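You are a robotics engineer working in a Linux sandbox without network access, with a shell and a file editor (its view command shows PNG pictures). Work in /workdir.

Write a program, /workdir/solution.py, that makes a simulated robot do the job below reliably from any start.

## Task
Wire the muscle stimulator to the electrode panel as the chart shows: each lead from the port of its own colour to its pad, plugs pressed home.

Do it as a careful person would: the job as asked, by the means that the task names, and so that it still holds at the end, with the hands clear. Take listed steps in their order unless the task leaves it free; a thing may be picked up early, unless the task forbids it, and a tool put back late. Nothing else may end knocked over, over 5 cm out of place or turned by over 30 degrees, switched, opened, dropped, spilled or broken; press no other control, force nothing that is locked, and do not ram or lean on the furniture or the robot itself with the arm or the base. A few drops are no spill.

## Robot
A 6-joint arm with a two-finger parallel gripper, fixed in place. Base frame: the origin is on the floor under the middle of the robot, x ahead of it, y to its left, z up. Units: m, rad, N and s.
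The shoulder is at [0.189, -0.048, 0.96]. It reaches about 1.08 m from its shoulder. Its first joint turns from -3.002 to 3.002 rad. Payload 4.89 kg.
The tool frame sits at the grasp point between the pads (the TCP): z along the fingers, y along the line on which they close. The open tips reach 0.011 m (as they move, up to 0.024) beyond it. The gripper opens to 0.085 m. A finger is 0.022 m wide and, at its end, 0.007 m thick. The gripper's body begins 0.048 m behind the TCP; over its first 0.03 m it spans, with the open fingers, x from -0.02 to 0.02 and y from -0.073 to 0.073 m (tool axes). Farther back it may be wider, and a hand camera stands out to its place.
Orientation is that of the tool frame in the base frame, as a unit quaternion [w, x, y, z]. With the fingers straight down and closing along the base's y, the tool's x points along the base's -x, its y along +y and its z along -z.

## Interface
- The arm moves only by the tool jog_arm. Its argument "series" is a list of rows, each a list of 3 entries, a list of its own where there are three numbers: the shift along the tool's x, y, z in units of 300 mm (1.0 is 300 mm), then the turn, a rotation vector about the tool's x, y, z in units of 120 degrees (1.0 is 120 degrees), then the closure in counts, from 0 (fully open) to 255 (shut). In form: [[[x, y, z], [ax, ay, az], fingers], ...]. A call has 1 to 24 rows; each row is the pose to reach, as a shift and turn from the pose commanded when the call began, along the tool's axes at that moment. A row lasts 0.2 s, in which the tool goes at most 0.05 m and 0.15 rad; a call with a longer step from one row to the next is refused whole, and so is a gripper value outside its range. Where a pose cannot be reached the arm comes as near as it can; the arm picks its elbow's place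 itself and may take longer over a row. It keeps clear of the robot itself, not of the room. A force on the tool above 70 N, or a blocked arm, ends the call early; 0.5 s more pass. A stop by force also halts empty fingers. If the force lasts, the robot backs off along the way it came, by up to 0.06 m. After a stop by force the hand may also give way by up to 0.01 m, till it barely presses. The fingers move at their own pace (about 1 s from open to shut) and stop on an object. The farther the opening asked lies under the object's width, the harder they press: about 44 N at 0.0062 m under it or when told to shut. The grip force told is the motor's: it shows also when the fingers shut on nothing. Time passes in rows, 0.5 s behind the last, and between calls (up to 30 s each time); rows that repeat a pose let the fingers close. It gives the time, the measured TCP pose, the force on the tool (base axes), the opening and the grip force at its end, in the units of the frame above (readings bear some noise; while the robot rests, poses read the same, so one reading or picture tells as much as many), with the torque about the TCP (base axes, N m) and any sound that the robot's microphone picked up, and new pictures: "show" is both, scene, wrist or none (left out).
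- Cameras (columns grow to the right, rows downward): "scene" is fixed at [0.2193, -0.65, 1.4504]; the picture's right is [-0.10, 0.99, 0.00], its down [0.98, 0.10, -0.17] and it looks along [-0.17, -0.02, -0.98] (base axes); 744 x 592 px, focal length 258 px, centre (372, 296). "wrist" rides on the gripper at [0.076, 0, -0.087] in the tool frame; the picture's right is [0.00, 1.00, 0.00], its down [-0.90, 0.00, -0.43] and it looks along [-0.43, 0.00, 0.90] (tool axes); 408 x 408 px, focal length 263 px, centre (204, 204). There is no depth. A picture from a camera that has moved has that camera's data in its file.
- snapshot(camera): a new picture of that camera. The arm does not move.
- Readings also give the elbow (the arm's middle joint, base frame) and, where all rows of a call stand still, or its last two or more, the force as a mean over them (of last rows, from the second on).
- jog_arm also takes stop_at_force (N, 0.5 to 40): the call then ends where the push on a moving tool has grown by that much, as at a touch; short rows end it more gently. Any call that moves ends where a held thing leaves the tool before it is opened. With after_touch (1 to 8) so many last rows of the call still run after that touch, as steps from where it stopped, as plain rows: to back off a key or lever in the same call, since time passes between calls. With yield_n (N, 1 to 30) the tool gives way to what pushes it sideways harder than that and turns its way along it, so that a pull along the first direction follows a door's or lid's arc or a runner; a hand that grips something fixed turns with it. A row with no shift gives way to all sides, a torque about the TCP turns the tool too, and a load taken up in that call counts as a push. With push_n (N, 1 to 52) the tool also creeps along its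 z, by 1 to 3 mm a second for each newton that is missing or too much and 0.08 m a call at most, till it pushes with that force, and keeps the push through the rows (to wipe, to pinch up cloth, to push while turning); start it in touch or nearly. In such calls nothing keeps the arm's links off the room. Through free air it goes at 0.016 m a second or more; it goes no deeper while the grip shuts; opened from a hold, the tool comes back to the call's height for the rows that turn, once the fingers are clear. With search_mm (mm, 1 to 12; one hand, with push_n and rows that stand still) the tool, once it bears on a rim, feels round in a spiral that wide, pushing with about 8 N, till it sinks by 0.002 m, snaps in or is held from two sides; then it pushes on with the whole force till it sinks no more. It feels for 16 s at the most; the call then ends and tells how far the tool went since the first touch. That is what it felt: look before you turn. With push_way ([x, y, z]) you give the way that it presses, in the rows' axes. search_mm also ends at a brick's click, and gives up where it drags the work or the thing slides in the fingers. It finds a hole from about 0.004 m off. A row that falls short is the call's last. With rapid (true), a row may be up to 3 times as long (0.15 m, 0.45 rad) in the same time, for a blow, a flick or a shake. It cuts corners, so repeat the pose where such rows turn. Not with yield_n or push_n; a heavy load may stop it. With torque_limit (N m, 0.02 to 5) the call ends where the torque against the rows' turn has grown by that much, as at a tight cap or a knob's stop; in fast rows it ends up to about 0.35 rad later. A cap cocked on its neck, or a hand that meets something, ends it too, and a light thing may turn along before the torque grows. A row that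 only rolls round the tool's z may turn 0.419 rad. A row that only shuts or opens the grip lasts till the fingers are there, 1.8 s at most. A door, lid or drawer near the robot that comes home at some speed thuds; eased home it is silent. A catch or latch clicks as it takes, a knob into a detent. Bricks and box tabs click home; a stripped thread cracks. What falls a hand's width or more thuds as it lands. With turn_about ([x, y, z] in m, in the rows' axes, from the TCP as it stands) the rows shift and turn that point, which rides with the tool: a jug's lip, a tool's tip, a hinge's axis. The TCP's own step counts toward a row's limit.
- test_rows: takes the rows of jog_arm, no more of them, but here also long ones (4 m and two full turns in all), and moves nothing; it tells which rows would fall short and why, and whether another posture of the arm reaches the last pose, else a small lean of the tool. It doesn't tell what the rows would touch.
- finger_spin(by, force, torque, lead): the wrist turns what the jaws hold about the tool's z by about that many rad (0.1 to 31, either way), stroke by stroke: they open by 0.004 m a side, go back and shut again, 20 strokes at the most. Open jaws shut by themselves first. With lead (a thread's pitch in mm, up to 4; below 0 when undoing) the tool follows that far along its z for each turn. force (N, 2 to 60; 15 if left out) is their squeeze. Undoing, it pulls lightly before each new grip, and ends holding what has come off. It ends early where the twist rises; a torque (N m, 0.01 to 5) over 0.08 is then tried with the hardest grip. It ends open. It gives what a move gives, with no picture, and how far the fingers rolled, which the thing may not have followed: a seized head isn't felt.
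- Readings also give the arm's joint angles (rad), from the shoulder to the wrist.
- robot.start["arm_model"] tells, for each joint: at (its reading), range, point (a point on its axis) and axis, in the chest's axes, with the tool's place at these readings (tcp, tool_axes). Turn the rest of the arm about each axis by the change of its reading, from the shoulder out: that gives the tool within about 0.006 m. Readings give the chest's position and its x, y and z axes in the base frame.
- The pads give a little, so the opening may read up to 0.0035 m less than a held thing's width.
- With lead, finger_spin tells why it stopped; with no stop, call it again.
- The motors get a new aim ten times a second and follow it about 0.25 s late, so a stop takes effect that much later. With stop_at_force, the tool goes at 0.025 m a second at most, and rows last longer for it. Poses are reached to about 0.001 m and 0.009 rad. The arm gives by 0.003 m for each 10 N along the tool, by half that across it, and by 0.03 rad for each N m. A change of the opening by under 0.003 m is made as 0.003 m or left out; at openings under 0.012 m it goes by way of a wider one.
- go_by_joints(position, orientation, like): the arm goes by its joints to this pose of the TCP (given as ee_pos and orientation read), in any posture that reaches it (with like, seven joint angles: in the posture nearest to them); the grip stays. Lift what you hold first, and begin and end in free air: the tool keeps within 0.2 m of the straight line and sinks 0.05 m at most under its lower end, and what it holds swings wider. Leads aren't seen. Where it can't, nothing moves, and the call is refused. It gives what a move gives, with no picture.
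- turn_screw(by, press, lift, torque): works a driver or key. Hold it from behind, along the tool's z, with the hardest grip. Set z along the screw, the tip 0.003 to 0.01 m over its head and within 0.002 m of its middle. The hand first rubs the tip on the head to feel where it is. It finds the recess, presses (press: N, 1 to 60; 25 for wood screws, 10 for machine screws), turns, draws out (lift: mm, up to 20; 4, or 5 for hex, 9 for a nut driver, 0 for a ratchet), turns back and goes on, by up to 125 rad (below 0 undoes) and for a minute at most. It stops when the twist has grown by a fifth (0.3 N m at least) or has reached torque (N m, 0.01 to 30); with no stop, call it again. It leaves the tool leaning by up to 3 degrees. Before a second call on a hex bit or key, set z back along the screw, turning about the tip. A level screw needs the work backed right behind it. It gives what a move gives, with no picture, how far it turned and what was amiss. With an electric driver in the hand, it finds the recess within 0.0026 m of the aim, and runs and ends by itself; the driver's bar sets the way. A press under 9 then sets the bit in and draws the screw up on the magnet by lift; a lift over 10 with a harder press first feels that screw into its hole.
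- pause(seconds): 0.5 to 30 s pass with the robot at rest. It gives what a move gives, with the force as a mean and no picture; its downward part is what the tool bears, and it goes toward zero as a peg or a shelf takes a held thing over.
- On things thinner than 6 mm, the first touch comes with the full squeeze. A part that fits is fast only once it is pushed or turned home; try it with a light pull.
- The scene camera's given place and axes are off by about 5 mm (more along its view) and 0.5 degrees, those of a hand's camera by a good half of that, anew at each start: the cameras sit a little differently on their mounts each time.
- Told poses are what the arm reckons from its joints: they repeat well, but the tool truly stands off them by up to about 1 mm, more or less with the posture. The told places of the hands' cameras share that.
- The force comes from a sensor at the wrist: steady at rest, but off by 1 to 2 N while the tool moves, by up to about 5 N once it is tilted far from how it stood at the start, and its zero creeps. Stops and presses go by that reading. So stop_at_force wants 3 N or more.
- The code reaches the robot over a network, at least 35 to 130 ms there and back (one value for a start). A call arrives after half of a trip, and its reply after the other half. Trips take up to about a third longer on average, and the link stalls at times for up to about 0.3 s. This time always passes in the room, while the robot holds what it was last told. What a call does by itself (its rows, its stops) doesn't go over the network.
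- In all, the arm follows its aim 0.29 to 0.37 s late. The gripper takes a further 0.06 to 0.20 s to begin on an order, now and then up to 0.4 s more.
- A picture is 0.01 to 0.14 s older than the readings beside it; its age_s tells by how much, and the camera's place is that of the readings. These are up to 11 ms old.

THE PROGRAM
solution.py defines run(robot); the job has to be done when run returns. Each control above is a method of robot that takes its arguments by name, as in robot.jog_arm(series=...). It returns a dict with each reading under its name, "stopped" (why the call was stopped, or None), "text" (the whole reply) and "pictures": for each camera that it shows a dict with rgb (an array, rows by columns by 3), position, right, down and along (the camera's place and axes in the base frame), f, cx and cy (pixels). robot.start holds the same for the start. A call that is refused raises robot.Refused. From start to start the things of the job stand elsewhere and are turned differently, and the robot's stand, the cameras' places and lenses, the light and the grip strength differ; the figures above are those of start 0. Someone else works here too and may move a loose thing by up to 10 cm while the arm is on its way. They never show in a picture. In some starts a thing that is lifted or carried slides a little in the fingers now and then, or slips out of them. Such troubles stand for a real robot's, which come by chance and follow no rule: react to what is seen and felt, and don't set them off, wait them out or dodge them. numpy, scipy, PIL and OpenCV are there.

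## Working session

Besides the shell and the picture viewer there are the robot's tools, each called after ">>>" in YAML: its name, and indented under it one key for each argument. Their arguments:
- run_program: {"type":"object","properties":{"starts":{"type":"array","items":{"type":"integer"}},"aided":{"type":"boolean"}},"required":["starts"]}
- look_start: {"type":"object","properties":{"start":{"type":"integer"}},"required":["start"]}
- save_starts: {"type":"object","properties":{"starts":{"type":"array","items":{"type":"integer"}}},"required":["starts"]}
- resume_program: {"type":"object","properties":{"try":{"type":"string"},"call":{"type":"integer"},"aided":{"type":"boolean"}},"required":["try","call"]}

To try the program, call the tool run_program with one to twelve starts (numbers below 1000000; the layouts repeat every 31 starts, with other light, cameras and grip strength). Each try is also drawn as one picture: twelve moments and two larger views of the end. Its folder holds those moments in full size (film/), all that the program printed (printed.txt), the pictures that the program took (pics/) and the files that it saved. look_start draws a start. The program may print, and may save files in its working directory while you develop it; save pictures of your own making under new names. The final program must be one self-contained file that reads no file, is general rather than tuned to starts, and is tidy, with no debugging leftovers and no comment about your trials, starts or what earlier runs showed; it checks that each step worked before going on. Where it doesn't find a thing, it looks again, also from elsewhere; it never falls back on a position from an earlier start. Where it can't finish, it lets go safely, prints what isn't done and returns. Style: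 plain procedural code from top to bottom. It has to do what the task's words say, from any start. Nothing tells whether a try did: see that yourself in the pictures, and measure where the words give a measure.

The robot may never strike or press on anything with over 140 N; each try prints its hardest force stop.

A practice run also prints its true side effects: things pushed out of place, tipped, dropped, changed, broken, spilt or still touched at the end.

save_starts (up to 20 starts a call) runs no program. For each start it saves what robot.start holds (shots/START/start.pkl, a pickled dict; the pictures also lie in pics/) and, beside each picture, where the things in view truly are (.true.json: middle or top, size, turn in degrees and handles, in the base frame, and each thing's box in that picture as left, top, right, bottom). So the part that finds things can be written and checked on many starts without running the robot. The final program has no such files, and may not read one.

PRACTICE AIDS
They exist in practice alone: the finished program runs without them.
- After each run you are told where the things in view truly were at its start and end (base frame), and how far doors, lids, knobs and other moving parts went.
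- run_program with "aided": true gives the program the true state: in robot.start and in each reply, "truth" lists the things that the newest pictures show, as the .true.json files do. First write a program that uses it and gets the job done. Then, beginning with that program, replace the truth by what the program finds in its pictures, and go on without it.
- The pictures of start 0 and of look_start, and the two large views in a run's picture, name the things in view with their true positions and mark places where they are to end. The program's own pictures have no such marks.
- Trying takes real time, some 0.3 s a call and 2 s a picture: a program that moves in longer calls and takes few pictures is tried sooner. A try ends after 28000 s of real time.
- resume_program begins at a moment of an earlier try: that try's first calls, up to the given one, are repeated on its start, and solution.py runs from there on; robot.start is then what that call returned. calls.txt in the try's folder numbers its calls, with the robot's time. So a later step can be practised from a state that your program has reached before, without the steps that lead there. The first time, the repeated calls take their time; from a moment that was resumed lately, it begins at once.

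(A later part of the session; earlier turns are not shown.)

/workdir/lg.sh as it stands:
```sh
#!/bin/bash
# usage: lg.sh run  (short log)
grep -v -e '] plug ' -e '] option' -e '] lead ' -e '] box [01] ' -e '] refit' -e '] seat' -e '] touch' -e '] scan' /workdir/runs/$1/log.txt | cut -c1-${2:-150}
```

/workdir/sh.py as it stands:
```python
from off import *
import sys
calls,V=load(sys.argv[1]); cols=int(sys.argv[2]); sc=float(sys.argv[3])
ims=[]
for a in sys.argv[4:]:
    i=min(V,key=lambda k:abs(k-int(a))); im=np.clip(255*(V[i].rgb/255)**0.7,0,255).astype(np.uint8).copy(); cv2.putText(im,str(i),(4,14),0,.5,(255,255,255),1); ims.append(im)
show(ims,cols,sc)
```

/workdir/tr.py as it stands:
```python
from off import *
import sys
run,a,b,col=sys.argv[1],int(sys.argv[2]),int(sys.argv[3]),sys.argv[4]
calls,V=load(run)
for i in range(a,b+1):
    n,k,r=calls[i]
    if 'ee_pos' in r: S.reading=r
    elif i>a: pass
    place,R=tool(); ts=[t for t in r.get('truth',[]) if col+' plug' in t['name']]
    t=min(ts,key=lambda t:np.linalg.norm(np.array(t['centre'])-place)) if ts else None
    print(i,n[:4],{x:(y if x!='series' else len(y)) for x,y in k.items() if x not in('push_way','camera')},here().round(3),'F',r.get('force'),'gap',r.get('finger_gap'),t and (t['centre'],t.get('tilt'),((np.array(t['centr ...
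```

>>> run_program:
  starts: [134,110,111,112,113,114,115,116,117,118,119,120]
  aided: true

```text
start 134: the program ran to its end; ended at 708 s after 439 calls; force stops 0; side effects: none; picture: runs/034_start134/film.png
truly, at the start (base frame, m): blue lead middle [0.544, -0.285, 0.743]; blue plug middle [0.776, -0.284, 0.747], turned -158.0 degrees; blue plug middle [0.313, -0.285, 0.747], turned 159.0 degrees; yellow lead middle [0.683, -0.328, 0.743]; yellow plug middle [0.914, -0.325, 0.747], turned 161.0 degrees; yellow plug middle [0.451, -0.332, 0.747], turned 179.0 degrees; green lead middle [0.611, -0.359, 0.743]; green plug middle [0.843, -0.361, 0.747], turned -150.0 degrees; green plug middle [0.379, -0.358, 0.747], turned 167.0 degrees; orange lead middle [0.677, -0.436, 0.744]; orange plug middle [0.902, -0.488, 0.747], turned 172.0 degrees; orange plug middle [0.449, -0.402, 0.747], turned 160.0 degrees; red lead middle [0.601, -0.413, 0.743]; red plug middle [0.819, -0.426, 0.747], turned -158.0 degrees; red plug middle [0.382, -0.427, 0.747], turned -133.0 degrees
truly, at the end (base frame, m): blue lead middle [0.521, -0.533, 0.859]; blue plug middle [0.693, -0.503, 0.799], turned -93.0 degrees; blue plug middle [0.369, -0.489, 0.786], turned 87.0 degrees; yellow lead middle [0.618, -0.571, 0.824]; yellow plug middle [0.736, -0.507, 0.799], turned -93.0 degrees; yellow plug middle [0.528, -0.563, 0.786], turned 99.0 degrees; green lead middle [0.667, -0.51, 0.821]; green plug middle [0.824, -0.514, 0.799], turned -93.0 degrees; green plug middle [0.532, -0.501, 0.786], turned 89.0 degrees; orange lead middle [0.518, -0.578, 0.85]; orange plug middle [0.649, -0.5, 0.799], turned -93.0 degrees; orange plug middle [0.364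, -0.551, 0.786], turned 89.0 degrees; red lead middle [0.608, -0.555, 0.853]; red plug middle [0.78, -0.511, 0.799], turned -93.0 degrees; red plug middle [0.448, -0.526, 0.786], turned -1.0 degrees; back electrode panel middle [0.453, -0.526, 0.756], turned 176.0 degrees
truly, parts that move: green mailer left inner wall turns from 90 (shut) to 0 (open) degrees: 0 at the start, 0 to 0 on the way, 0 at the end

start 110: the program ran to its end; ended at 1073 s after 646 calls; force stops 1, the hardest at 70 N; side effects: none; picture: runs/034_start110/film.png
truly, at the start (base frame, m): blue lead middle [0.633, -0.366, 0.744]; blue plug middle [0.855, -0.422, 0.747], turned 111.0 degrees; blue plug middle [0.413, -0.337, 0.747], turned 130.0 degrees; yellow lead middle [0.616, -0.367, 0.744]; yellow plug middle [0.846, -0.379, 0.747], turned -91.0 degrees; yellow plug middle [0.386, -0.373, 0.747], turned 112.0 degrees; green lead middle [0.533, -0.392, 0.744]; green plug middle [0.765, -0.388, 0.747], turned -175.0 degrees; green plug middle [0.302, -0.391, 0.747], turned 177.0 degrees; orange lead middle [0.615, -0.377, 0.744]; orange plug middle [0.841, -0.331, 0.747], turned 122.0 degrees; orange plug middle [0.389, -0.428, 0.747], turned -81.0 degrees; red lead middle [0.521, -0.445, 0.743]; red plug middle [0.752, -0.457, 0.747], turned 171.0 degrees; red plug middle [0.289, -0.432, 0.747], turned -169.0 degrees
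truly, at the end (base frame, m): blue lead middle [0.545, -0.544, 0.8]; blue plug middle [0.638, -0.604, 0.799], turned -93.0 degrees; blue plug middle [0.557, -0.363, 0.747], turned 93.0 degrees; yellow lead middle [0.556, -0.521, 0.787]; yellow plug middle [0.682, -0.609, 0.799], turned -94.0 degrees; yellow plug middle [0.451, -0.349, 0.747], turned 58.0 degrees; green lead middle [0.606, -0.636, 0.85]; green plug middle [0.769, -0.619, 0.799], turned -93.0 degrees; green plug middle [0.484, -0.555, 0.786], turned 46.0 degrees; orange lead middle [0.473, -0.584, 0.804]; orange plug middle [0.594, -0.6, 0.799], turned -105.0 degrees; orange plug middle [0.323, -0.625, 0.786], turned 179.0 degrees; red lead middle [0.555, -0.644, 0.851]; red plug middle [0.726, -0.614, 0.799], turned -94.0 degrees; red plug middle [0.403, -0.59, 0.786], turned 86.0 degrees; back electrode panel middle [0.408, -0.59, 0.756], turned -177.0 degrees
truly, parts that move: green mailer left inner wall turns from 90 (shut) to 0 (open) degrees: 0 at the start, 0 to 0 on the way, 0 at the end
not done: the lead from port 3 to pad A is not plugged in
not done: the lead from port 4 to pad E is not plugged in

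start 111: the program ran to its end; ended at 890 s after 527 calls; force stops 0; side effects: none; picture: runs/034_start111/film.png
truly, at the start (base frame, m): blue lead middle [0.626, -0.325, 0.744]; blue plug middle [0.855, -0.362, 0.747], turned 160.0 degrees; blue plug middle [0.397, -0.294, 0.747], turned -163.0 degrees; yellow lead middle [0.621, -0.424, 0.743]; yellow plug middle [0.851, -0.402, 0.747], turned 105.0 degrees; yellow plug middle [0.39, -0.447, 0.747], turned 38.0 degrees; green lead middle [0.54, -0.335, 0.743]; green plug middle [0.77, -0.336, 0.747], turned -180.0 degrees; green plug middle [0.31, -0.317, 0.747], turned 164.0 degrees; orange lead middle [0.612, -0.316, 0.744]; orange plug middle [0.836, -0.32, 0.747], turned 166.0 degrees; orange plug middle [0.385, -0.341, 0.747], turned -155.0 degrees; red lead middle [0.543, -0.419, 0.743]; red plug middle [0.771, -0.437, 0.747], turned 165.0 degrees; red plug middle [0.312, -0.429, 0.747], turned 138.0 degrees; muscle stimulator middle [0.688, -0.52, 0.762], turned -180.0 degrees
truly, at the end (base frame, m): blue lead middle [0.508, -0.526, 0.833]; blue plug middle [0.643, -0.512, 0.799], turned -49.0 degrees; blue plug middle [0.338, -0.522, 0.786], turned 92.0 degrees; yellow lead middle [0.58, -0.54, 0.818]; yellow plug middle [0.688, -0.512, 0.799], turned -87.0 degrees; yellow plug middle [0.501, -0.588, 0.786], turned 93.0 degrees; green lead middle [0.633, -0.495, 0.806]; green plug middle [0.776, -0.511, 0.799], turned -89.0 degrees; green plug middle [0.502, -0.525, 0.786], turned 93.0 degrees; orange lead middle [0.466, -0.519, 0.801]; orange plug middle [0.599, -0.512, 0.799], turned -88.0 degrees; orange plug middle [0.337, -0.584, 0.786], turned 93.0 degrees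; red lead middle [0.576, -0.583, 0.841]; red plug middle [0.731, -0.512, 0.799], turned -88.0 degrees; red plug middle [0.42, -0.555, 0.786], turned 92.0 degrees; back electrode panel middle [0.425, -0.555, 0.756], turned 179.0 degrees

start 112: the program ran to its end; ended at 732 s after 422 calls; force stops 0; side effects: none; picture: runs/034_start112/film.png
truly, at the start (base frame, m): blue lead middle [0.526, -0.271, 0.743]; blue plug middle [0.758, -0.28, 0.747], turned -160.0 degrees; blue plug middle [0.295, -0.261, 0.747], turned 156.0 degrees; yellow lead middle [0.455, -0.321, 0.743]; yellow plug middle [0.686, -0.324, 0.747], turned 159.0 degrees; yellow plug middle [0.223, -0.318, 0.747], turned 177.0 degrees; green lead middle [0.596, -0.35, 0.743]; green plug middle [0.827, -0.365, 0.747], turned -154.0 degrees; green plug middle [0.365, -0.334, 0.747], turned 164.0 degrees; orange lead middle [0.476, -0.384, 0.743]; orange plug middle [0.707, -0.391, 0.747], turned 158.0 degrees; orange plug middle [0.244, -0.376, 0.747], turned 176.0 degrees; red lead middle [0.449, -0.416, 0.743]; red plug middle [0.68, -0.421, 0.747], turned 171.0 degrees; red plug middle [0.217, -0.411, 0.747], turned 163.0 degrees
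truly, at the end (base frame, m): blue lead middle [0.42, -0.583, 0.85]; blue plug middle [0.596, -0.566, 0.799], turned -85.0 degrees; blue plug middle [0.272, -0.539, 0.786], turned 6.0 degrees; yellow lead middle [0.523, -0.56, 0.805]; yellow plug middle [0.64, -0.559, 0.799], turned -85.0 degrees; yellow plug middle [0.444, -0.573, 0.786], turned 5.0 degrees; green lead middle [0.569, -0.581, 0.853]; green plug middle [0.727, -0.545, 0.799], turned -85.0 degrees; green plug middle [0.434, -0.512, 0.786], turned 95.0 degrees; orange lead middle [0.414, -0.641, 0.86]; orange plug middle [0.553, -0.573, 0.799], turned -85.0 degrees; orange plug middle [0.282, -0.6, 0.786], turned 96.0 degrees; red lead middle [0.514, -0.593, 0.855]; red plug middle [0.683, -0.552, 0.799], turned -86.0 degrees; red plug middle [0.358, -0.556, 0.786], turned 85.0 degrees; back electrode panel middle [0.363, -0.555, 0.756], turned -170.0 degrees
truly, parts that move: green mailer left inner wall turns from 90 (shut) to 0 (open) degrees: 0 at the start, 0 to 0 on the way, 0 at the end

start 113: the program ran to its end; ended at 805 s after 492 calls; force stops 0; side effects: none; picture: runs/034_start113/film.png
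truly, at the start (base frame, m): blue lead middle [0.644, -0.262, 0.743]; blue plug middle [0.875, -0.262, 0.747], turned -158.0 degrees; blue plug middle [0.412, -0.262, 0.747], turned 159.0 degrees; yellow lead middle [0.532, -0.348, 0.743]; yellow plug middle [0.763, -0.333, 0.747], turned 164.0 degrees; yellow plug middle [0.301, -0.363, 0.747], turned -178.0 degrees; green lead middle [0.531, -0.428, 0.743]; green plug middle [0.763, -0.439, 0.747], turned -149.0 degrees; green plug middle [0.3, -0.418, 0.747], turned 159.0 degrees; orange lead middle [0.628, -0.388, 0.743]; orange plug middle [0.86, -0.387, 0.747], turned 161.0 degrees; orange plug middle [0.396, -0.388, 0.747], turned 177.0 degrees; red lead middle [0.615, -0.416, 0.743]; red plug middle [0.847, -0.416, 0.747], turned 109.0 degrees; red plug middle [0.384, -0.407, 0.747], turned 105.0 degrees
truly, at the end (base frame, m): blue lead middle [0.529, -0.539, 0.857]; blue plug middle [0.695, -0.51, 0.799], turned -89.0 degrees; blue plug middle [0.382, -0.484, 0.786], turned 91.0 degrees; yellow lead middle [0.635, -0.6, 0.854]; yellow plug middle [0.739, -0.507, 0.799], turned -89.0 degrees; yellow plug middle [0.543, -0.554, 0.786], turned 90.0 degrees; green lead middle [0.677, -0.553, 0.855]; green plug middle [0.826, -0.501, 0.799], turned -90.0 degrees; green plug middle [0.546, -0.492, 0.786], turned 89.0 degrees; orange lead middle [0.516, -0.559, 0.813]; orange plug middle [0.651, -0.513, 0.799], turned -90.0 degrees; orange plug middle [0.379, -0.546, 0.786], turned 90.0 degrees; red lead middle [0.618, -0.555, 0.854]; red plug middle [0.782, -0.504, 0.799], turned -91.0 degrees; red plug middle [0.463, -0.519, 0.786], turned 79.0 degrees; back electrode panel middle [0.468, -0.519,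 0.756], turned 177.0 degrees
truly, parts that move: green mailer left inner wall turns from 90 (shut) to 0 (open) degrees: 0 at the start, 0 to 0 on the way, 0 at the end

start 114: the program ran to its end; ended at 639 s after 399 calls; force stops 0; side effects: none; picture: runs/034_start114/film.png
truly, at the start (base frame, m): blue lead middle [0.28, -0.576, 0.743]; blue plug middle [0.279, -0.344, 0.747], turned -68.0 degrees; blue plug middle [0.28, -0.807, 0.747], turned -111.0 degrees; yellow lead middle [0.314, -0.451, 0.743]; yellow plug middle [0.322, -0.22, 0.747], turned -112.0 degrees; yellow plug middle [0.305, -0.683, 0.747], turned -94.0 degrees; green lead middle [0.355, -0.502, 0.743]; green plug middle [0.353, -0.27, 0.747], turned -60.0 degrees; green plug middle [0.356, -0.734, 0.747], turned -102.0 degrees; orange lead middle [0.426, -0.481, 0.743]; orange plug middle [0.457, -0.254, 0.747], turned -145.0 degrees; red lead middle [0.429, -0.499, 0.744]; red plug middle [0.424, -0.268, 0.747], turned -6.0 degrees; back electrode panel middle [0.521, -0.632, 0.756], turned -93.0 degrees
truly, at the end (base frame, m): blue lead middle [0.553, -0.565, 0.815]; blue plug middle [0.546, -0.404, 0.799], turned -4.0 degrees; blue plug middle [0.484, -0.717, 0.787], turned 178.0 degrees; yellow lead middle [0.622, -0.465, 0.812]; yellow plug middle [0.547, -0.36, 0.799], turned -4.0 degrees; yellow plug middle [0.556, -0.557, 0.786], turned 176.0 degrees; green lead middle [0.541, -0.433, 0.836]; green plug middle [0.55, -0.272, 0.799], turned -4.0 degrees; green plug middle [0.494, -0.553, 0.786], turned 177.0 degrees; orange lead middle [0.554, -0.594, 0.851]; orange plug middle [0.544, -0.448, 0.799], turned -3.0 degrees; orange plug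 middle [0.547, -0.72, 0.786], turned -151.0 degrees; red lead middle [0.578, -0.487, 0.847]; red plug middle [0.549, -0.316, 0.799], turned -4.0 degrees; red plug middle [0.521, -0.637, 0.786], turned 165.0 degrees; back electrode panel middle [0.521, -0.632, 0.756], turned -93.0 degrees
truly, parts that move: green mailer left inner wall turns from 90 (shut) to 0 (open) degrees: 0 at the start, 0 to 0 on the way, 0 at the end; green mailer left lid wing turns from 90 (shut) to 0 (open) degrees: 0 at the start, 0 to 0 on the way, 0 at the end; green mailer left back ear turns from 90 (shut) to 0 (open) degrees: 0 at the start, 0 to 0 on the way, 0 at the end; green mailer left outer wall turns from 90 (shut) to 0 (open) degrees: -0 at the start, -0 to -0 on the way, -0 at the end; green mailer left wall top turns from 90 (shut) to 0 (open) degrees: 0 at the start, 0 to 0 on the way, 0 at the end

start 115: the program ran to its end; ended at 932 s after 613 calls; force stops 1, the hardest at 72 N; side effects: none; picture: runs/034_start115/film.png
truly, at the start (base frame, m): blue lead middle [0.602, -0.268, 0.743]; blue plug middle [0.834, -0.269, 0.747], turned -158.0 degrees; blue plug middle [0.37, -0.267, 0.747], turned 158.0 degrees; yellow lead middle [0.527, -0.323, 0.743]; yellow plug middle [0.758, -0.314, 0.747], turned 9.0 degrees; yellow plug middle [0.295, -0.335, 0.747], turned 33.0 degrees; green lead middle [0.624, -0.34, 0.743]; green plug middle [0.855, -0.353, 0.747], turned -175.0 degrees; green plug middle [0.393, -0.335, 0.747], turned -84.0 degrees; orange lead middle [0.687, -0.355, 0.744]; orange plug middle [0.912, -0.299, 0.747], turned 146.0 degrees; orange plug middle [0.461, -0.4, 0.747], turned -140.0 degrees; red lead middle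 [0.595, -0.423, 0.743]; red plug middle [0.826, -0.417, 0.747], turned 174.0 degrees; red plug middle [0.363, -0.43, 0.747], turned 166.0 degrees
truly, at the end (base frame, m): blue lead middle [0.529, -0.538, 0.864]; blue plug middle [0.696, -0.496, 0.799], turned -90.0 degrees; blue plug middle [0.376, -0.509, 0.786], turned 91.0 degrees; yellow lead middle [0.584, -0.435, 0.783]; yellow plug middle [0.74, -0.499, 0.799], turned -90.0 degrees; yellow plug middle [0.405, -0.308, 0.747], turned 53.0 degrees; green lead middle [0.672, -0.498, 0.816]; green plug middle [0.828, -0.505, 0.799], turned -90.0 degrees; green plug middle [0.54, -0.513, 0.786], turned 0.0 degrees; orange lead middle [0.539, -0.577, 0.835]; orange plug middle [0.652, -0.493, 0.799], turned -90.0 degrees; orange plug middle [0.375, -0.571, 0.786], turned -179.0 degrees; red lead middle [0.618, -0.522, 0.824]; red plug middle [0.784, -0.502, 0.799], turned -90.0 degrees; red plug middle [0.458, -0.542, 0.786], turned 1.0 degrees; back electrode panel middle [0.463, -0.542, 0.756], turned 179.0 degrees
truly, parts that move: green mailer left inner wall turns from 90 (shut) to 0 (open) degrees: 0 at the start, 0 to 0 on the way, 0 at the end
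not done: the lead from port 3 to pad A is not plugged in

start 116: the program ran to its end; ended at 647 s after 400 calls; force stops 0; side effects: none; picture: runs/034_start116/film.png
truly, at the start (base frame, m): blue lead middle [0.649, -0.287, 0.743]; blue plug middle [0.879, -0.312, 0.747], turned -158.0 degrees; blue plug middle [0.418, -0.262, 0.747], turned 148.0 degrees; yellow lead middle [0.66, -0.334, 0.743]; yellow plug middle [0.891, -0.352, 0.747], turned 31.0 degrees; yellow plug middle [0.428, -0.315, 0.747], turned 2.0 degrees; green lead middle [0.541, -0.334, 0.744]; green plug middle [0.758, -0.272, 0.747], turned 170.0 degrees; green plug middle [0.311, -0.343, 0.747], turned 71.0 degrees; orange lead middle [0.534, -0.388, 0.743]; orange plug middle [0.766, -0.381, 0.747], turned 162.0 degrees; orange plug middle [0.303, -0.394, 0.747], turned 180.0 degrees; red lead middle [0.601, -0.424, 0.743]; red plug middle [0.833, -0.436, 0.747], turned 169.0 degrees; red plug middle [0.37, -0.411, 0.747], turned 161.0 degrees; back electrode panel middle [0.409, -0.537, 0.756], turned -169.0 degrees
truly, at the end (base frame, m): blue lead middle [0.489, -0.526, 0.83]; blue plug middle [0.649, -0.577, 0.799], turned -82.0 degrees; blue plug middle [0.318, -0.523, 0.786], turned 88.0 degrees; yellow lead middle [0.574, -0.55, 0.834]; yellow plug middle [0.69, -0.561, 0.799], turned -82.0 degrees; yellow plug middle [0.49, -0.554, 0.786], turned 145.0 degrees; green lead middle [0.617, -0.565, 0.85]; green plug middle [0.773, -0.529, 0.799], turned -82.0 degrees; green plug middle [0.479, -0.493, 0.787], turned 98.0 degrees; orange lead middle [0.459, -0.643, 0.855]; orange plug middle [0.608, -0.593, 0.799], turned -82.0 degrees; orange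 plug middle [0.329, -0.584, 0.786], turned 99.0 degrees; red lead middle [0.563, -0.58, 0.822]; red plug middle [0.731, -0.545, 0.799], turned -82.0 degrees; red plug middle [0.404, -0.538, 0.786], turned 99.0 degrees; back electrode panel middle [0.409, -0.537, 0.756], turned -169.0 degrees

start 117: the program ran to its end; ended at 739 s after 462 calls; force stops 0; side effects: none; picture: runs/034_start117/film.png
truly, at the start (base frame, m): blue lead middle [0.57, -0.294, 0.743]; blue plug middle [0.802, -0.287, 0.747], turned -156.0 degrees; blue plug middle [0.339, -0.3, 0.747], turned 160.0 degrees; yellow lead middle [0.663, -0.269, 0.743]; yellow plug middle [0.432, -0.267, 0.747], turned 178.0 degrees; green lead middle [0.719, -0.333, 0.743]; green plug middle [0.488, -0.338, 0.747], turned 10.0 degrees; orange lead middle [0.617, -0.378, 0.743]; orange plug middle [0.386, -0.362, 0.747], turned 174.0 degrees; red lead middle [0.67, -0.422, 0.743]; red plug middle [0.438, -0.412, 0.747], turned 161.0 degrees; green mailer left back ear middle [0.185, -0.478, 0.741], turned to 0.0 degrees (shut 90.0, open 0.0); green mailer left lid wing middle [0.175, -0.566, 0.741], turned to 0.0 degrees (shut 90.0, open 0.0); green mailer left wall top middle [0.23, -0.391, 0.741], turned to 0.0 degrees (shut 90.0, open 0.0); green mailer left outer wall middle [0.195, -0.391, 0.741], turned to -0.0 degrees (shut 90.0, open 0.0); green mailer left inner wall middle [0.264, -0.391, 0.741], turned to 0.0 degrees (shut 90.0, open 0.0)
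truly, at the end (base frame, m): blue lead middle [0.584, -0.554, 0.854]; blue plug middle [0.429, -0.526, 0.786], turned 95.0 degrees; yellow lead middle [0.683, -0.598, 0.824]; yellow plug middle [0.6, -0.565, 0.786], turned 6.0 degrees; green lead middle [0.727, -0.507, 0.818]; green plug middle [0.592, -0.503, 0.786], turned 93.0 degrees; orange lead middle [0.566, -0.577, 0.812]; orange plug middle [0.705, -0.496, 0.799], turned -84.0 degrees; orange plug middle [0.438, -0.588, 0.786], turned 95.0 degrees; red lead middle [0.677, -0.51, 0.83]; red plug middle [0.515, -0.545, 0.786], turned 96.0 degrees; back electrode panel middle [0.52, -0.545, 0.756], turned -172.0 degrees; green mailer left inner wall middle [0.264, -0.391, 0.741], turned to 0.0 degrees (shut 90.0, open 0.0); muscle stimulator middle [0.792, -0.511, 0.762], turned 176.0 degrees; green mailer left wall top middle [0.23, -0.391, 0.741], turned to 0.0 degrees (shut 90.0, open 0.0); wiring chart middle [0.727, -0.754, 0.873], turned -180.0 degrees
truly, parts that move: green mailer left back ear turns from 90 (shut) to 0 (open) degrees: 0 at the start, 0 to 0 on the way, 0 at the end; green mailer left lid wing turns from 90 (shut) to 0 (open) degrees: 0 at the start, 0 to 0 on the way, 0 at the end; green mailer left wall top turns from 90 (shut) to 0 (open) degrees: 0 at the start, 0 to 0 on the way, 0 at the end; green mailer left outer wall turns from 90 (shut) to 0 (open) degrees: -0 at the start, -0 to -0 on the way, -0 at the end; green mailer left inner wall turns from 90 (shut) to 0 (open) degrees: 0 at the start, 0 to 0 on the way, 0 at the end; green mailer lid turns from 90 (shut) to 0 (open) degrees: -0 at the start, -0 to -0 on the way, -0 at the end; green mailer left front ear turns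 from 90 (shut) to 0 (open) degrees: -0 at the start, -0 to -0 on the way, -0 at the end

start 118: the program ran to its end; ended at 687 s after 405 calls; force stops 0; side effects: none; picture: runs/034_start118/film.png
truly, at the start (base frame, m): blue lead middle [0.591, -0.29, 0.743]; blue plug middle [0.822, -0.305, 0.747], turned -162.0 degrees; blue plug middle [0.36, -0.274, 0.747], turned 155.0 degrees; yellow lead middle [0.436, -0.31, 0.743]; yellow plug middle [0.667, -0.304, 0.747], turned 162.0 degrees; yellow plug middle [0.204, -0.316, 0.747], turned 180.0 degrees; green lead middle [0.42, -0.434, 0.743]; green plug middle [0.652, -0.437, 0.747], turned -151.0 degrees; green plug middle [0.188, -0.431, 0.747], turned 167.0 degrees; orange lead middle [0.521, -0.346, 0.743]; orange plug middle [0.752, -0.321, 0.747], turned 166.0 degrees; orange plug middle [0.291, -0.371, 0.747], turned -176.0 degrees; red lead middle [0.518, -0.391, 0.743]; red plug middle [0.749, -0.374, 0.747], turned 176.0 degrees; red plug middle [0.287, -0.408, 0.747], turned 168.0 degrees; muscle stimulator middle [0.646, -0.543, 0.762], turned 167.0 degrees
truly, at the end (base frame, m): blue lead middle [0.43, -0.542, 0.857]; blue plug middle [0.604, -0.525, 0.799], turned -96.0 degrees; blue plug middle [0.273, -0.494, 0.786], turned 85.0 degrees; yellow lead middle [0.531, -0.613, 0.855]; yellow plug middle [0.647, -0.535, 0.799], turned -95.0 degrees; yellow plug middle [0.437, -0.556, 0.786], turned 96.0 degrees; green lead middle [0.566, -0.567, 0.858]; green plug middle [0.733, -0.555, 0.799], turned -96.0 degrees; green plug middle [0.437, -0.494, 0.786], turned -5.0 degrees; orange lead middle [0.417, -0.587, 0.857]; orange plug middle [0.562, -0.515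, 0.799], turned -95.0 degrees; orange plug middle [0.273, -0.556, 0.787], turned 85.0 degrees; red lead middle [0.513, -0.566, 0.855]; red plug middle [0.69, -0.545, 0.799], turned -95.0 degrees; red plug middle [0.355, -0.525, 0.786], turned -5.0 degrees; back electrode panel middle [0.36, -0.525, 0.756], turned 180.0 degrees

start 119: the program ran to its end; ended at 652 s after 408 calls; force stops 0; side effects: none; picture: runs/034_start119/film.png
truly, at the start (base frame, m): blue lead middle [0.536, -0.31, 0.744]; blue plug middle [0.766, -0.294, 0.747], turned 94.0 degrees; blue plug middle [0.306, -0.325, 0.747], turned -162.0 degrees; yellow lead middle [0.674, -0.293, 0.743]; yellow plug middle [0.903, -0.264, 0.747], turned 161.0 degrees; yellow plug middle [0.446, -0.328, 0.747], turned -169.0 degrees; green lead middle [0.629, -0.323, 0.748]; green plug middle [0.846, -0.344, 0.748], turned 152.0 degrees; green plug middle [0.406, -0.36, 0.747], turned -109.0 degrees; orange lead middle [0.701, -0.323, 0.744]; orange plug middle [0.931, -0.313, 0.747], turned 116.0 degrees; orange plug middle [0.482, -0.376, 0.747], turned -148.0 degrees; red lead middle [0.621, -0.404, 0.743]; red plug middle [0.853, -0.396, 0.747], turned 174.0 degrees; red plug middle [0.39, -0.412, 0.747], turned 166.0 degrees; green mailer left inner wall middle [0.214, -0.391, 0.741], turned to 0.0 degrees (shut 90.0, open 0.0)
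truly, at the end (base frame, m): blue lead middle [0.564, -0.521, 0.808]; blue plug middle [0.384, -0.49, 0.786], turned 176.0 degrees; yellow lead middle [0.633, -0.617, 0.812]; yellow plug middle [0.53, -0.586, 0.786], turned 87.0 degrees; green lead middle [0.668, -0.53, 0.821]; green plug middle [0.544, -0.525, 0.786], turned 87.0 degrees; orange lead middle [0.537, -0.575, 0.848]; orange plug middle [0.647, -0.522, 0.799], turned -58.0 degrees; orange plug middle [0.371, -0.55, 0.786], turned -126.0 degrees; red lead middle [0.616, -0.577, 0.84]; red plug middle [0.457, -0.538, 0.786], turned 87.0 degrees; back electrode panel middle [0.462, -0.539, 0.756], turned 167.0 degrees; green mailer left inner wall middle [0.214, -0.391, 0.741], turned to 0.0 degrees (shut 90.0, open 0.0); muscle stimulator middle [0.735, -0.53, 0.762], turned -180.0 degrees; wiring chart middle [0.614, -0.776, 0.873], turned -172.0 degrees
truly, parts that move: green mailer left inner wall turns from 90 (shut) to 0 (open) degrees: 0 at the start, 0 to 0 on the way, 0 at the end; green mailer left wall top turns from 90 (shut) to 0 (open) degrees: 0 at the start, 0 to 0 on the way, 0 at the end; green mailer left front ear turns from 90 (shut) to 0 (open) degrees: -0 at the start, -0 to -0 on the way, -0 at the end; green mailer left lid wing turns from 90 (shut) to 0 (open) degrees: 0 at the start, 0 to 0 on the way, 0 at the end

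start 120: the program ran to its end; ended at 706 s after 432 calls; force stops 0; side effects: none; picture: runs/034_start120/film.png
truly, at the start (base frame, m): blue lead middle [0.643, -0.324, 0.743]; blue plug middle [0.875, -0.315, 0.747], turned -156.0 degrees; blue plug middle [0.411, -0.332, 0.747], turned 161.0 degrees; yellow lead middle [0.607, -0.368, 0.743]; yellow plug middle [0.838, -0.37, 0.747], turned 160.0 degrees; yellow plug middle [0.375, -0.366, 0.747], turned 178.0 degrees; green lead middle [0.522, -0.429, 0.744]; green plug middle [0.753, -0.416, 0.747], turned -133.0 degrees; green plug middle [0.291, -0.433, 0.747], turned -169.0 degrees; orange lead middle [0.629, -0.427, 0.743]; orange plug middle [0.861, -0.429, 0.747], turned 119.0 degrees; orange plug middle [0.398, -0.415, 0.747], turned 2.0 degrees; red lead middle [0.64, -0.486, 0.743]; red plug middle [0.409, -0.469, 0.747], turned 160.0 degrees; green mailer left back ear middle [0.135, -0.528, 0.741], turned to 0.0 degrees (shut 90.0, open 0.0); green mailer left outer wall middle [0.145, -0.441, 0.741], turned to -0.0 degrees (shut 90.0, open 0.0)
truly, at the end (base frame, m): blue lead middle [0.524, -0.56, 0.834]; blue plug middle [0.363, -0.538, 0.786], turned 84.0 degrees; yellow lead middle [0.609, -0.668, 0.851]; yellow plug middle [0.527, -0.599, 0.786], turned 85.0 degrees; green lead middle [0.655, -0.626, 0.851]; green plug middle [0.527, -0.537, 0.786], turned 84.0 degrees; orange lead middle [0.506, -0.568, 0.816]; orange plug middle [0.643, -0.591, 0.799], turned -107.0 degrees; orange plug middle [0.363, -0.6, 0.786], turned 85.0 degrees; red lead middle [0.599, -0.626, 0.853]; red plug middle [0.445, -0.569, 0.786], turned 85.0 degrees; back electrode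 panel middle [0.45, -0.568, 0.756], turned -180.0 degrees; green mailer left inner wall middle [0.214, -0.441, 0.741], turned to 0.0 degrees (shut 90.0, open 0.0); muscle stimulator middle [0.729, -0.611, 0.762], turned 172.0 degrees; green mailer left outer wall middle [0.145, -0.441, 0.741], turned to -0.0 degrees (shut 90.0, open 0.0); green mailer left back ear middle [0.135, -0.528, 0.741], turned to 0.0 degrees (shut 90.0, open 0.0)
truly, parts that move: green mailer left back ear turns from 90 (shut) to 0 (open) degrees: 0 at the start, 0 to 0 on the way, 0 at the end; green mailer left outer wall turns from 90 (shut) to 0 (open) degrees: -0 at the start, -0 to -0 on the way, -0 at the end; green mailer left lid wing turns from 90 (shut) to 0 (open) degrees: 0 at the start, 0 to 0 on the way, 0 at the end; green mailer left inner wall turns from 90 (shut) to 0 (open) degrees: 0 at the start, 0 to 0 on the way, 0 at the end
```

```bash
cd /workdir; python3 res.py 034 | cut -c1-900
```

```text
034_start110 [646] real time 1280 cpu 85 | grip ['43.1'] | run-ups ['0.015'] | extra probes 0 | home 0.1..0.4
     71:shift 71:pinch  173:FLATTENED 309:shift 309:pinch  309:DRAG 328:shift 328:pinch  328:DRAG 347:pinch  347:DRAG 366:pinch  366:DRAG 385:DRAG 404:DRAG 423:shift 423:pinch  423:DRAG 442:shift 442:pinch  442:DRAG 493:shift 493:pinch  511:shift 511:pinch  529:pinch  547:pinch  565:DRAG 584:DRAG 603:shift 627:shift 646:NO CHOICE [646] PRINT not done: the lead from port 3 to pad A is not plugged in [646] PRINT not done: the lead from port 4 to pad E is not plugged in 646:FILLED 8
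     [(572, 'stopped in row 5: the force on the tool passed its limit at 70 N (the ')]
034_start111 [527] real time 1058 cpu 63 | grip ['22.0'] | run-ups ['0.025', '0.015'] | extra probes 0 | home -0.4..0.3
     69:shift 271:shift 271:pinch  271:DRAG 292:shift 292:pinch  292:DRAG 315:pinch  315:DRAG 338:pinch  338:DRAG 467:shift 502:FLATTENED [527] check (1, 3) 0.0 0.3 False
034_start112 [422] real time 876 cpu 50 | grip ['25.7'] | run-ups ['0.065'] | extra probes 0 | home -0.4..0.2
     39:shift
034_start113 [492] real time 935 cpu 62 | grip ['21.7'] | run-ups [] | extra probes 1 | home -0.3..0.4
     71:shift 71:pinch  71:DRAG 129:shift 188:shift 396:shift
034_start114 [399] real time 840 cpu 49 | grip ['30.2'] | run-ups ['0.015'] | extra probes 0 | home -0.4..0.1
     [397] check (0, 0) 0.005 0.18 False
034_start115 [613] real time 1114 cpu 118 | grip ['22.7'] | run-ups ['0.005'] | extra probes 3 | home -0.4..0.2
     147:LOOK AGAIN 161:pinch  161:HAUL 170:LOOK AGAIN 184:pinch  184:HAUL 193:LOOK AGAIN 207:pinch  207:HAUL 216:LOOK AGAIN 230:pinch  230:HAUL 235:LOOK AGAIN 249:pinch  249:HAUL 254:LOOK AGAIN 268:pinch  268:HAUL 277:LOOK AGAIN 291:pinch  291:HAUL 300:LOOK AGAIN 314:pinch  314:HAUL 323:LOOK AGAIN 370:LOOK AGAIN 419:LOOK AGAIN 465:LOOK AGAIN 572:FAILED 613:NO CHOICE [613] PRINT not done: the lead from port 3 to pad A is not plugged in 613:FILLED 9
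     [(570, 'stopped in row 1: the force on the tool passed its limit at 72 N (the ')]
034_start116 [400] real time 892 cpu 47 | grip ['25.7'] | run-ups ['0.02', '0.01'] | extra probes 0 | home -0.3..0.5
034_start117 [462] real time 957 cpu 61 | grip ['35.2'] | run-ups [] | extra probes 0 | home -0.1..0.3
     251:shift 251:pinch  262:shift 262:pinch  273:pinch  273:shift 284:pinch  284:shift 330:shift [460] check (0, 2) 0.0065 0.25 False
034_start118 [405] real time 881 cpu 43 | grip ['26.5'] | run-ups [] | extra probes 4 | home 0.0..0.6
034_start119 [408] real time 839 cpu 44 | grip ['27.9'] | run-ups ['0.015', '0.055', '0.01'] | extra probes 0 | home -0.1..3.4
     283:COMB
034_start120 [432] real time 860 cpu 50 | grip ['44.0'] | run-ups [] | extra probes 0 | home 0.2..0.4
     75:shift [432] check (1, 3) 0.002 0.29 False
034_start134 [439] real time 862 cpu 53 | grip ['23.4'] | run-ups [] | extra probes 0 | home -0.2..0.4
     39:shift 97:shift 97:pinch  414:FLATTENED
```

```bash
cd /workdir && ./lg.sh 034_start110 150 | grep -v -e collar -e loaded -e TILT | awk -F'[][]' '$2>=270 && $2<=350 || $2>=490 && $2<=640' | cut -c1-120; python3 sh.py 034_start110 3 1.2 31 305 309 313 490 568; python3 tr.py 034_start110 569 575 blue | cut -c1-220
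```

```text
[273] CHOICE 2 (0, 2) (0.61, (0.027), 0.0, 0.0052, (3.6))
[284] gap 0.0137 42.6 [-0.2, 0.4, -0.1]
[285] approach 0.8 turn 0.0 run-up 0.0 2
[288] hover [ 0.0003 -0.0008  0.    ] slide 0.0 0.08 [-0.0033  0.      0.0265]
[291] probe 0 0 0.0041 [2.8, -1.3, 12.9]
[292] pushed -0.0005 True [-0.3, 0.4, 24.8] 0.0137
[300] home 0.0003 [1.6, -1.0, 5.3] 0.0072
[307] CHOICE 2 (1, 0) None
[309] shift namespace(lean=0.01, along=0.014, gap=(0.03296007992385184), skew=3.3415926535897933, lift=0.0052, price=(10
[309] pinch 13.7 [ 0.4413 -0.4097  0.7671 11.727   0.3   ]
[309] DRAG [ 0.4001 -0.3779  0.778   8.7354  0.    ] 2.7
[316] dragged [-0.0062  0.0027 -0.0003 -0.0041 -0.0012] [2.3, -0.3, 2.7] None
[317] dragged [-0.0116  0.0056 -0.0002 -0.0041 -0.0031] [2.5, -0.1, 6.0] None
[318] dragged [-0.019   0.009  -0.0005 -0.0041 -0.0034] [2.2, -0.6, 3.1] None
[319] dragged [-0.0253  0.0114 -0.0006 -0.0041 -0.0019] [2.2, -1.0, 3.2] None
[320] dragged [-0.0312  0.0151 -0.0002 -0.0041 -0.0038] [1.7, -0.5, 4.6] None
[326] CHOICE 2 (1, 0) None
[328] shift namespace(lean=0.01, along=0.014, gap=(0.03296007992385184), skew=3.3415926535897933, lift=0.0052, price=(10
[328] pinch 14.3 [ 0.4331 -0.4022  0.7671 11.8448  0.3   ]
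[328] DRAG [ 0.3894 -0.3738  0.7784  8.8032  0.    ] 2.7
[335] dragged [-0.0061  0.0023 -0.001  -0.0004 -0.0025] [1.2, -0.6, 5.3] None
[336] dragged [-0.0119  0.0048 -0.0008 -0.0004 -0.0044] [2.8, 0.1, 5.0] None
[337] dragged [-0.0189  0.0083 -0.001  -0.0004 -0.0025] [2.7, -0.5, 2.9] None
[338] dragged [-0.0254  0.0118 -0.001  -0.0004 -0.002 ] [1.6, -0.5, 3.4] None
[339] dragged [-0.0323  0.0149 -0.0031 -0.0004  0.0013] [1.0, -0.8, 0.3] None
[345] CHOICE 2 (1, 0) None
[347] pinch 14.3 [ 0.4236 -0.4016  0.7671 11.8173  0.3   ]
[347] DRAG [ 0.3807 -0.372   0.7781  8.7757  0.    ] 2.7
[493] CHOICE 3 (1, 4) None
[493] shift None
[493] pinch 0.0 [ 0.4212 -0.4204  0.7649  8.5281  0.    ]
[499] pinched [ 0.0002 -0.0003  0.0005 -0.0038 -0.0009] 0.0029
[500] place [ 0.0446  0.0231 -0.0009  0.4465  0.    ]
[509] CHOICE 3 (1, 4) None
[511] shift None
[511] pinch 0.0 [ 0.4642 -0.3963  0.7649  8.6309  0.    ]
[517] pinched [-0.0004  0.0004  0.0002 -0.0009  0.0008] 0.0029
[518] place [ 0.0305  0.0077 -0.0001  0.      0.    ]
[527] CHOICE 3 (1, 4) None
[529] pinch 0.0 [ 0.4948 -0.3873  0.7649  8.2971  0.    ]
[535] pinched [ 0.0002  0.0004  0.0003 -0.0039  0.0017] 0.0029
[536] place [-0.0172 -0.0335 -0.0013  0.462   0.    ]
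[545] CHOICE 3 (1, 4) None
[547] pinch 0.0 [ 0.4736 -0.4164  0.7649  8.3625  0.    ]
[553] pinched [ 0.0006  0.      0.0005  0.0051 -0.0069] 0.0029
[554] place [ 0.0449  0.0145 -0.0002  0.4543  0.    ]
[563] CHOICE 3 (1, 4) None
[565] DRAG [ 0.4908 -0.3554  0.7781  8.4073  0.    ] 5.4
[572] dragged [ 0.0014 -0.0022 -0.0005  0.0025 -0.001 ] [0.2, -0.1, -0.3] stopped in row 5: the force on the tool passed
[573] dragged [ 0.0057 -0.0074 -0.0006  0.0025 -0.001 ] [-1.5, 2.5, 5.9] None
[574] dragged [ 0.0102 -0.0126 -0.0007  0.0025 -0.001 ] [-1.2, 2.3, 4.1] None
[575] dragged [ 0.0146 -0.0184 -0.0005  0.0025 -0.001 ] [-1.5, 1.3, 3.0] None
[576] dragged [ 0.019  -0.0234 -0.0006  0.0008 -0.0008] [-1.2, 0.6, 3.4] None
[582] CHOICE 3 (1, 4) None
[584] DRAG [ 0.4978 -0.3599  0.778   8.3276  0.    ] 5.1
[591] dragged [ 0.0029 -0.006  -0.0006 -0.0012  0.    ] [-0.2, 2.0, 3.8] None
[592] dragged [ 0.0055 -0.0134 -0.0005 -0.0012  0.    ] [-0.6, 1.5, 3.3] None
[593] dragged [ 0.0083 -0.0194 -0.0003 -0.0012  0.001 ] [-0.2, 2.9, 4.0] None
[594] dragged [ 0.011  -0.0266 -0.0001 -0.0012  0.0027] [-0.7, 2.2, 4.4] None
[595] dragged [ 0.0137 -0.0335 -0.003  -0.0012  0.    ] [-0.5, 0.7, 0.3] None
[601] CHOICE 3 (1, 4) (0.785, (0.024), -0.1, 0.0022, (9.5))
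[603] shift namespace(lean=0.01, along=0.014, gap=(0.021000000000000005), skew=3.141592653589793, lift=0.0022, price=(2.
[614] gap 0.0137 42.6 [0.4, 0.3, 0.4]
[615] place [ 0.0299 -0.0032 -0.0002  0.      0.    ]
[625] CHOICE 3 (1, 4) (0.7, (0.027), 0.0, 0.0022, (0.9))
[627] shift namespace(lean=0.01, along=0, gap=(0.027), skew=0.0, lift=0.0022, price=(0.0))
[636] gap 0.0137 42.6 [-0.2, -0.1, 0.8]
[637] place [ 0.0289 -0.0037 -0.0004 -0.7619  0.    ]
569 jog_ {'series': 1} [ 0.491 -0.355  0.858  2.118  0.005] F [0.6, 0.0, 0.1] gap 0.0 ([0.49, -0.357, 0.747], 88, array([ -2.,  -2., 110.])) [] 
570 jog_ {'series': 2} [ 0.491 -0.356  0.818  2.127 -0.001] F [0.3, 0.5, -0.2] gap 0.0 ([0.49, -0.357, 0.747], 88, array([-1., -1., 71.])) [] 
571 jog_ {'series': 3, 'stop_at_force': 4} [ 0.491 -0.355  0.778  2.127 -0.001] F [0.2, -0.1, 0.9] gap 0.0 ([0.49, -0.357, 0.747], 90, array([-1., -1., 31.])) [] stopped in row 3: the force on the tool changed by
572 jog_ {'series': 6, 'push_n': 4} [ 0.492 -0.358  0.778  2.127 -0.001] F [0.2, -0.1, -0.3] gap 0.0 ([0.492, -0.358, 0.747], 90, array([-0., -0., 31.])) [] stopped in row 5: the force on the tool passed its
573 jog_ {'series': 6, 'push_n': 4} [ 0.496 -0.363  0.778  2.127 -0.001] F [-1.5, 2.5, 5.9] gap 0.0 ([0.495, -0.361, 0.747], 90, array([ 2., -0., 30.])) [] 
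574 jog_ {'series': 6, 'push_n': 4} [ 0.501 -0.368  0.777  2.127 -0.001] F [-1.2, 2.3, 4.1] gap 0.0 ([0.496, -0.361, 0.747], 90, array([ 9., -1., 30.])) [] 
575 jog_ {'series': 6, 'push_n': 4} [ 0.505 -0.374  0.778  2.127 -0.001] F [-1.5, 1.3, 3.0] gap 0.0 ([0.497, -0.362, 0.747], 90, array([14., -1., 31.])) [] 
```

View /workdir/v/a.png

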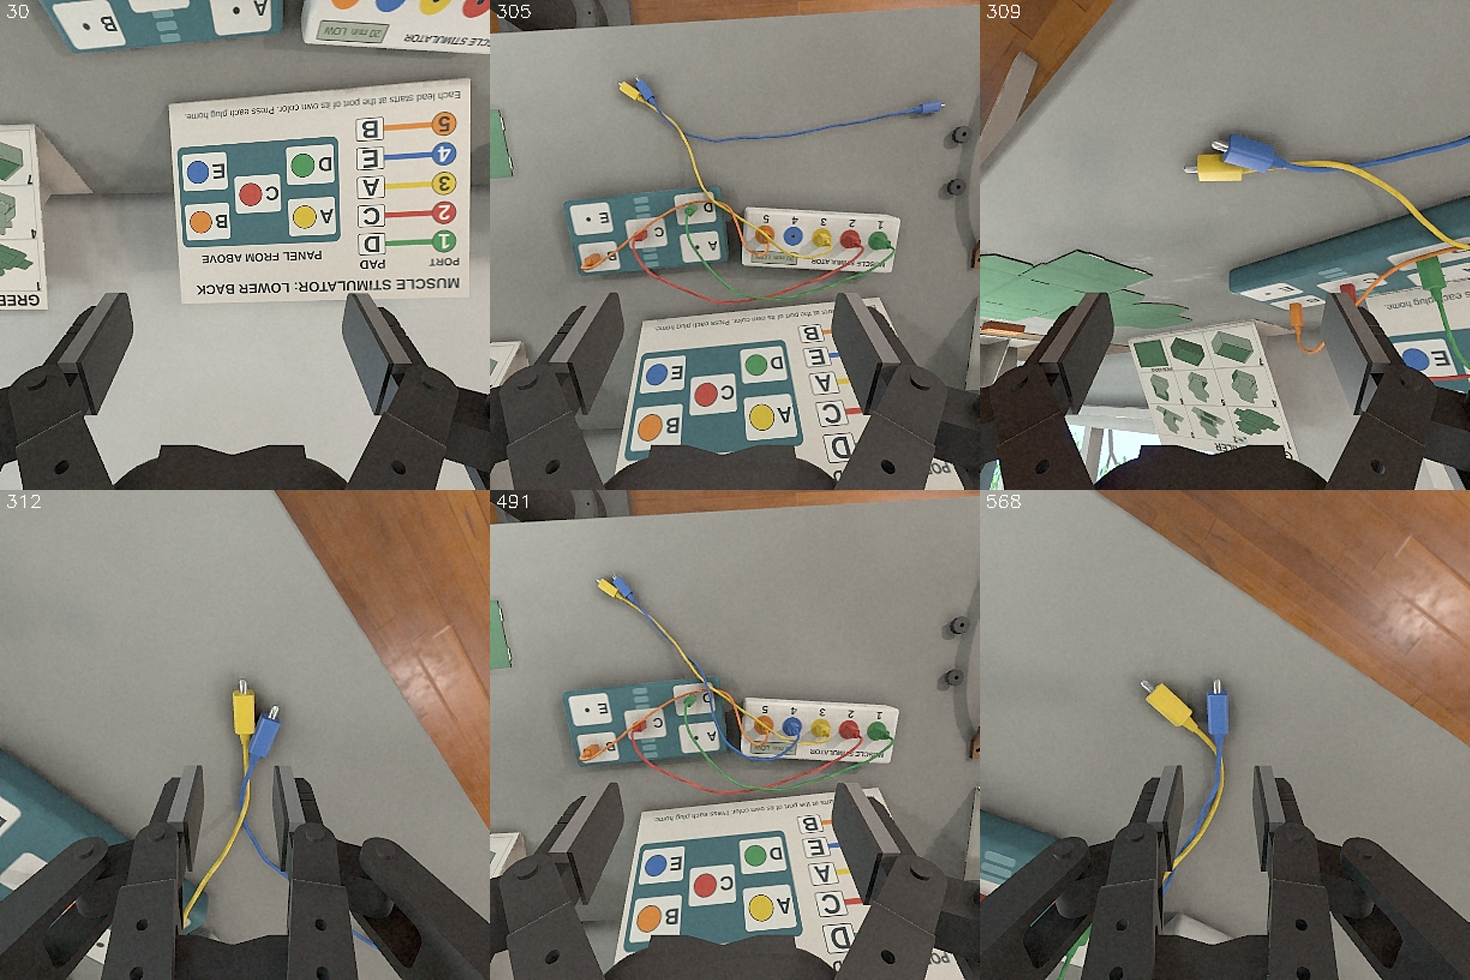

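```bash
cd /workdir && ./lg.sh 034_start115 150 | grep -v -e collar -e loaded -e TILT | awk -F'[][]' '$2>=100 && $2<=170 || $2>=540 && $2<=613' | cut -c1-140; python3 sh.py 034_start115 3 1.2 31 143 147 161 541 556; python3 tr.py 034_start115 562 575 yellow | cut -c1-220; grep -e '^\[14[0-9]\] plug' -e '^\[15[0-9]\] plug' runs/034_start115/log.txt | cut -c1-200
```

```text
[109] CHOICE 2 (0, 2) (0.785, (0.027), 0.0, 0.0022, (0.0))
[120] gap 0.0136 21.9 [-0.7, 0.0, 2.2]
[121] approach -6.5 turn 0.0 run-up 0.0 2
[124] hover [-0.0004 -0.0001  0.    ] slide 0.0005 0.08 [-0.0034  0.      0.0242]
[127] probe 0 0 0.007 [-4.7, 3.1, 11.2]
[128] pushed 0.0002 True [-6.7, 4.6, 20.0] 0.0136
[136] home 0.0001 [0.3, 2.8, 6.4] 0.0071
[147] LOOK AGAIN
[159] CHOICE 2 None None
[161] pinch 14.8 [ 0.4589 -0.3527  0.7645  2.5071  0.    ]
[161] HAUL 2 [(([ 0.4068, -0.3178,  0.7465]), (2.5657483544330573))] None
[170] LOOK AGAIN
[540] hover [-0. -0.  0.] slide 0.0 0.1 [-0.0041  0.      0.0243]
[543] probe 0 0 0.007 [-3.9, 2.4, 11.1]
[544] pushed 0.0001 True [-3.1, 2.0, 18.9] 0.0136
[552] home -0.0002 [-1.1, 3.1, 6.7] 0.0075
[559] CHOICE 0 (1, 3) (0.785, (0.027), 0.0, 0.0022, (0.0))
[570] gap 0.0024 22.6 [-0.6, -1.7, -1.4]
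[572] FAILED
[577] CHOICE 0 (1, 3) (0.785, (0.027), 0.0, 0.0022, (0.0))
[590] gap 0.0136 22.9 [-0.6, -0.9, 1.1]
[591] approach 10.0 turn 0.0 run-up 0.0 2
[594] hover [-0.0003  0.0001  0.    ] slide -0.001 0.1 [-0.0051 -0.      0.0238]
[597] probe 0 0 0.0074 [-1.2, -0.4, 10.6]
[598] pushed 0.0005 True [-2.3, 1.2, 20.6] 0.0136
[606] home 0.0002 [-1.6, 2.7, 6.8] 0.0075
[613] NO CHOICE
[613] PRINT not done: the lead from port 3 to pad A is not plugged in
[613] FILLED 9
[613] real time 1114 cpu 118
562 jog_ {'series': 1} [ 0.542 -0.567  0.969  1.59   0.231] F [0.1, -1.1, -0.2] gap 0.0269 ([0.74, -0.499, 0.799], 0, array([ 23., 199., 180.])) [] 
563 jog_ {'series': 20} [ 0.49  -0.355  0.846  2.722  0.788] F [-0.6, -1.6, -1.6] gap 0.0269 ([0.419, -0.307, 0.747], 90, array([-11.,  15., 129.])) [] 
564 snap {} [ 0.49  -0.355  0.846  2.722  0.788] F None gap None ([0.419, -0.307, 0.747], 90, array([-11.,  15., 129.])) [] 
565 jog_ {'series': 2} [ 0.489 -0.353  0.811  2.749  0.789] F [-0.4, -1.6, -1.7] gap 0.0269 ([0.419, -0.307, 0.747], 90, array([ 13.,  16., 104.])) [] 
566 jog_ {'series': 2, 'stop_at_force': 6} [ 0.489 -0.354  0.784  2.749  0.788] F [-0.6, -1.3, -1.3] gap 0.0269 ([0.419, -0.307, 0.747], 90, array([32., 17., 85.])) [] 
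567 snap {} [ 0.489 -0.354  0.784  2.749  0.788] F None gap None ([0.419, -0.307, 0.747], 90, array([32., 17., 85.])) [] 
568 jog_ {'series': 2} [ 0.491 -0.354  0.784  2.749  0.788] F [-0.3, -1.6, -1.5] gap 0.0269 ([0.419, -0.307, 0.747], 90, array([33., 16., 86.])) [] 
569 jog_ {'series': 2, 'stop_at_force': 6} [ 0.49  -0.354  0.766  2.75   0.781] F [-0.3, -1.3, -1.2] gap 0.0269 ([0.419, -0.307, 0.747], 90, array([46., 17., 72.])) [] 
570 jog_ {'series': 1} [ 0.489 -0.356  0.769  2.75   0.783] F [-0.6, -1.7, -1.4] gap 0.0024 ([0.407, -0.305, 0.747], 90, array([52., 16., 83.])) [] stopped in row 1: the force on the tool passed its
571 jog_ {'series': 1} [ 0.489 -0.356  0.769  2.757  0.782] F [-0.5, -1.0, -1.3] gap 0.0275 ([0.407, -0.305, 0.747], 90, array([52., 17., 83.])) [] 
572 jog_ {'series': 3} [ 0.49  -0.356  0.849  2.751  0.782] F [-0.1, -1.0, -2.0] gap 0.0275 ([0.407, -0.305, 0.747], 90, array([ -4.,  15., 140.])) [] 
573 jog_ {'series': 1} [ 0.49  -0.356  0.849  2.751  0.782] F [0.0, -1.2, -1.9] gap 0.0853 ([0.407, -0.305, 0.747], 90, array([ -4.,  15., 140.])) [] 
574 jog_ {'series': 12} [ 0.601 -0.476  1.158  1.58   0.221] F [-0.1, -1.6, -0.3] gap 0.0853 ([0.74, -0.499, 0.799], 0, array([-102.,  140.,  345.])) [] 
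575 snap {} [ 0.601 -0.476  1.158  1.58   0.221] F None gap None ([0.74, -0.499, 0.799], 0, array([-102.,  140.,  345.])) [] 
[147] plug [(0, ([ 0.8554, -0.3524,  0.7469]), (0.07), (-0.0), (-0.01), (0.08)), (0, ([ 0.3947, -0.3398,  0.7471]), (-3.13), (-0.0), (0.01), (0.15))]
[147] plug [(1, ([ 0.8265, -0.4164,  0.7467]), (0.03), (0.0), (-0.12), (0.08)), (1, ([ 0.3639, -0.4293,  0.7468]), (-3.1), (0.0), (0.09), (0.09))]
[147] plug []
[147] plug [(3, ([ 0.8339, -0.2692,  0.7466]), (0.0), (-0.0), (0.16), (0.08)), (3, ([ 0.3708, -0.2667,  0.7469]), (3.14), (0.0), (-0.15), (0.09))]
[159] plug [(0, ([ 0.8554, -0.3524,  0.7469]), (0.07), (-0.0), (-0.01), (0.08)), (0, ([ 0.3945, -0.3396,  0.7469]), (-3.13), (0.0), (0.01), (0.14))]
[159] plug [(1, ([ 0.8266, -0.4162,  0.7472]), (0.01), (-0.0), (-0.16), (0.08)), (1, ([ 0.3636, -0.4294,  0.7465]), (-3.1), (-0.0), (-0.02), (0.1))]
[159] plug []
[159] plug [(3, ([ 0.8339, -0.2692,  0.7466]), (0.0), (-0.0), (0.16), (0.08)), (3, ([ 0.3705, -0.2666,  0.7469]), (3.14), (-0.0), (-0.11), (0.09))]
```

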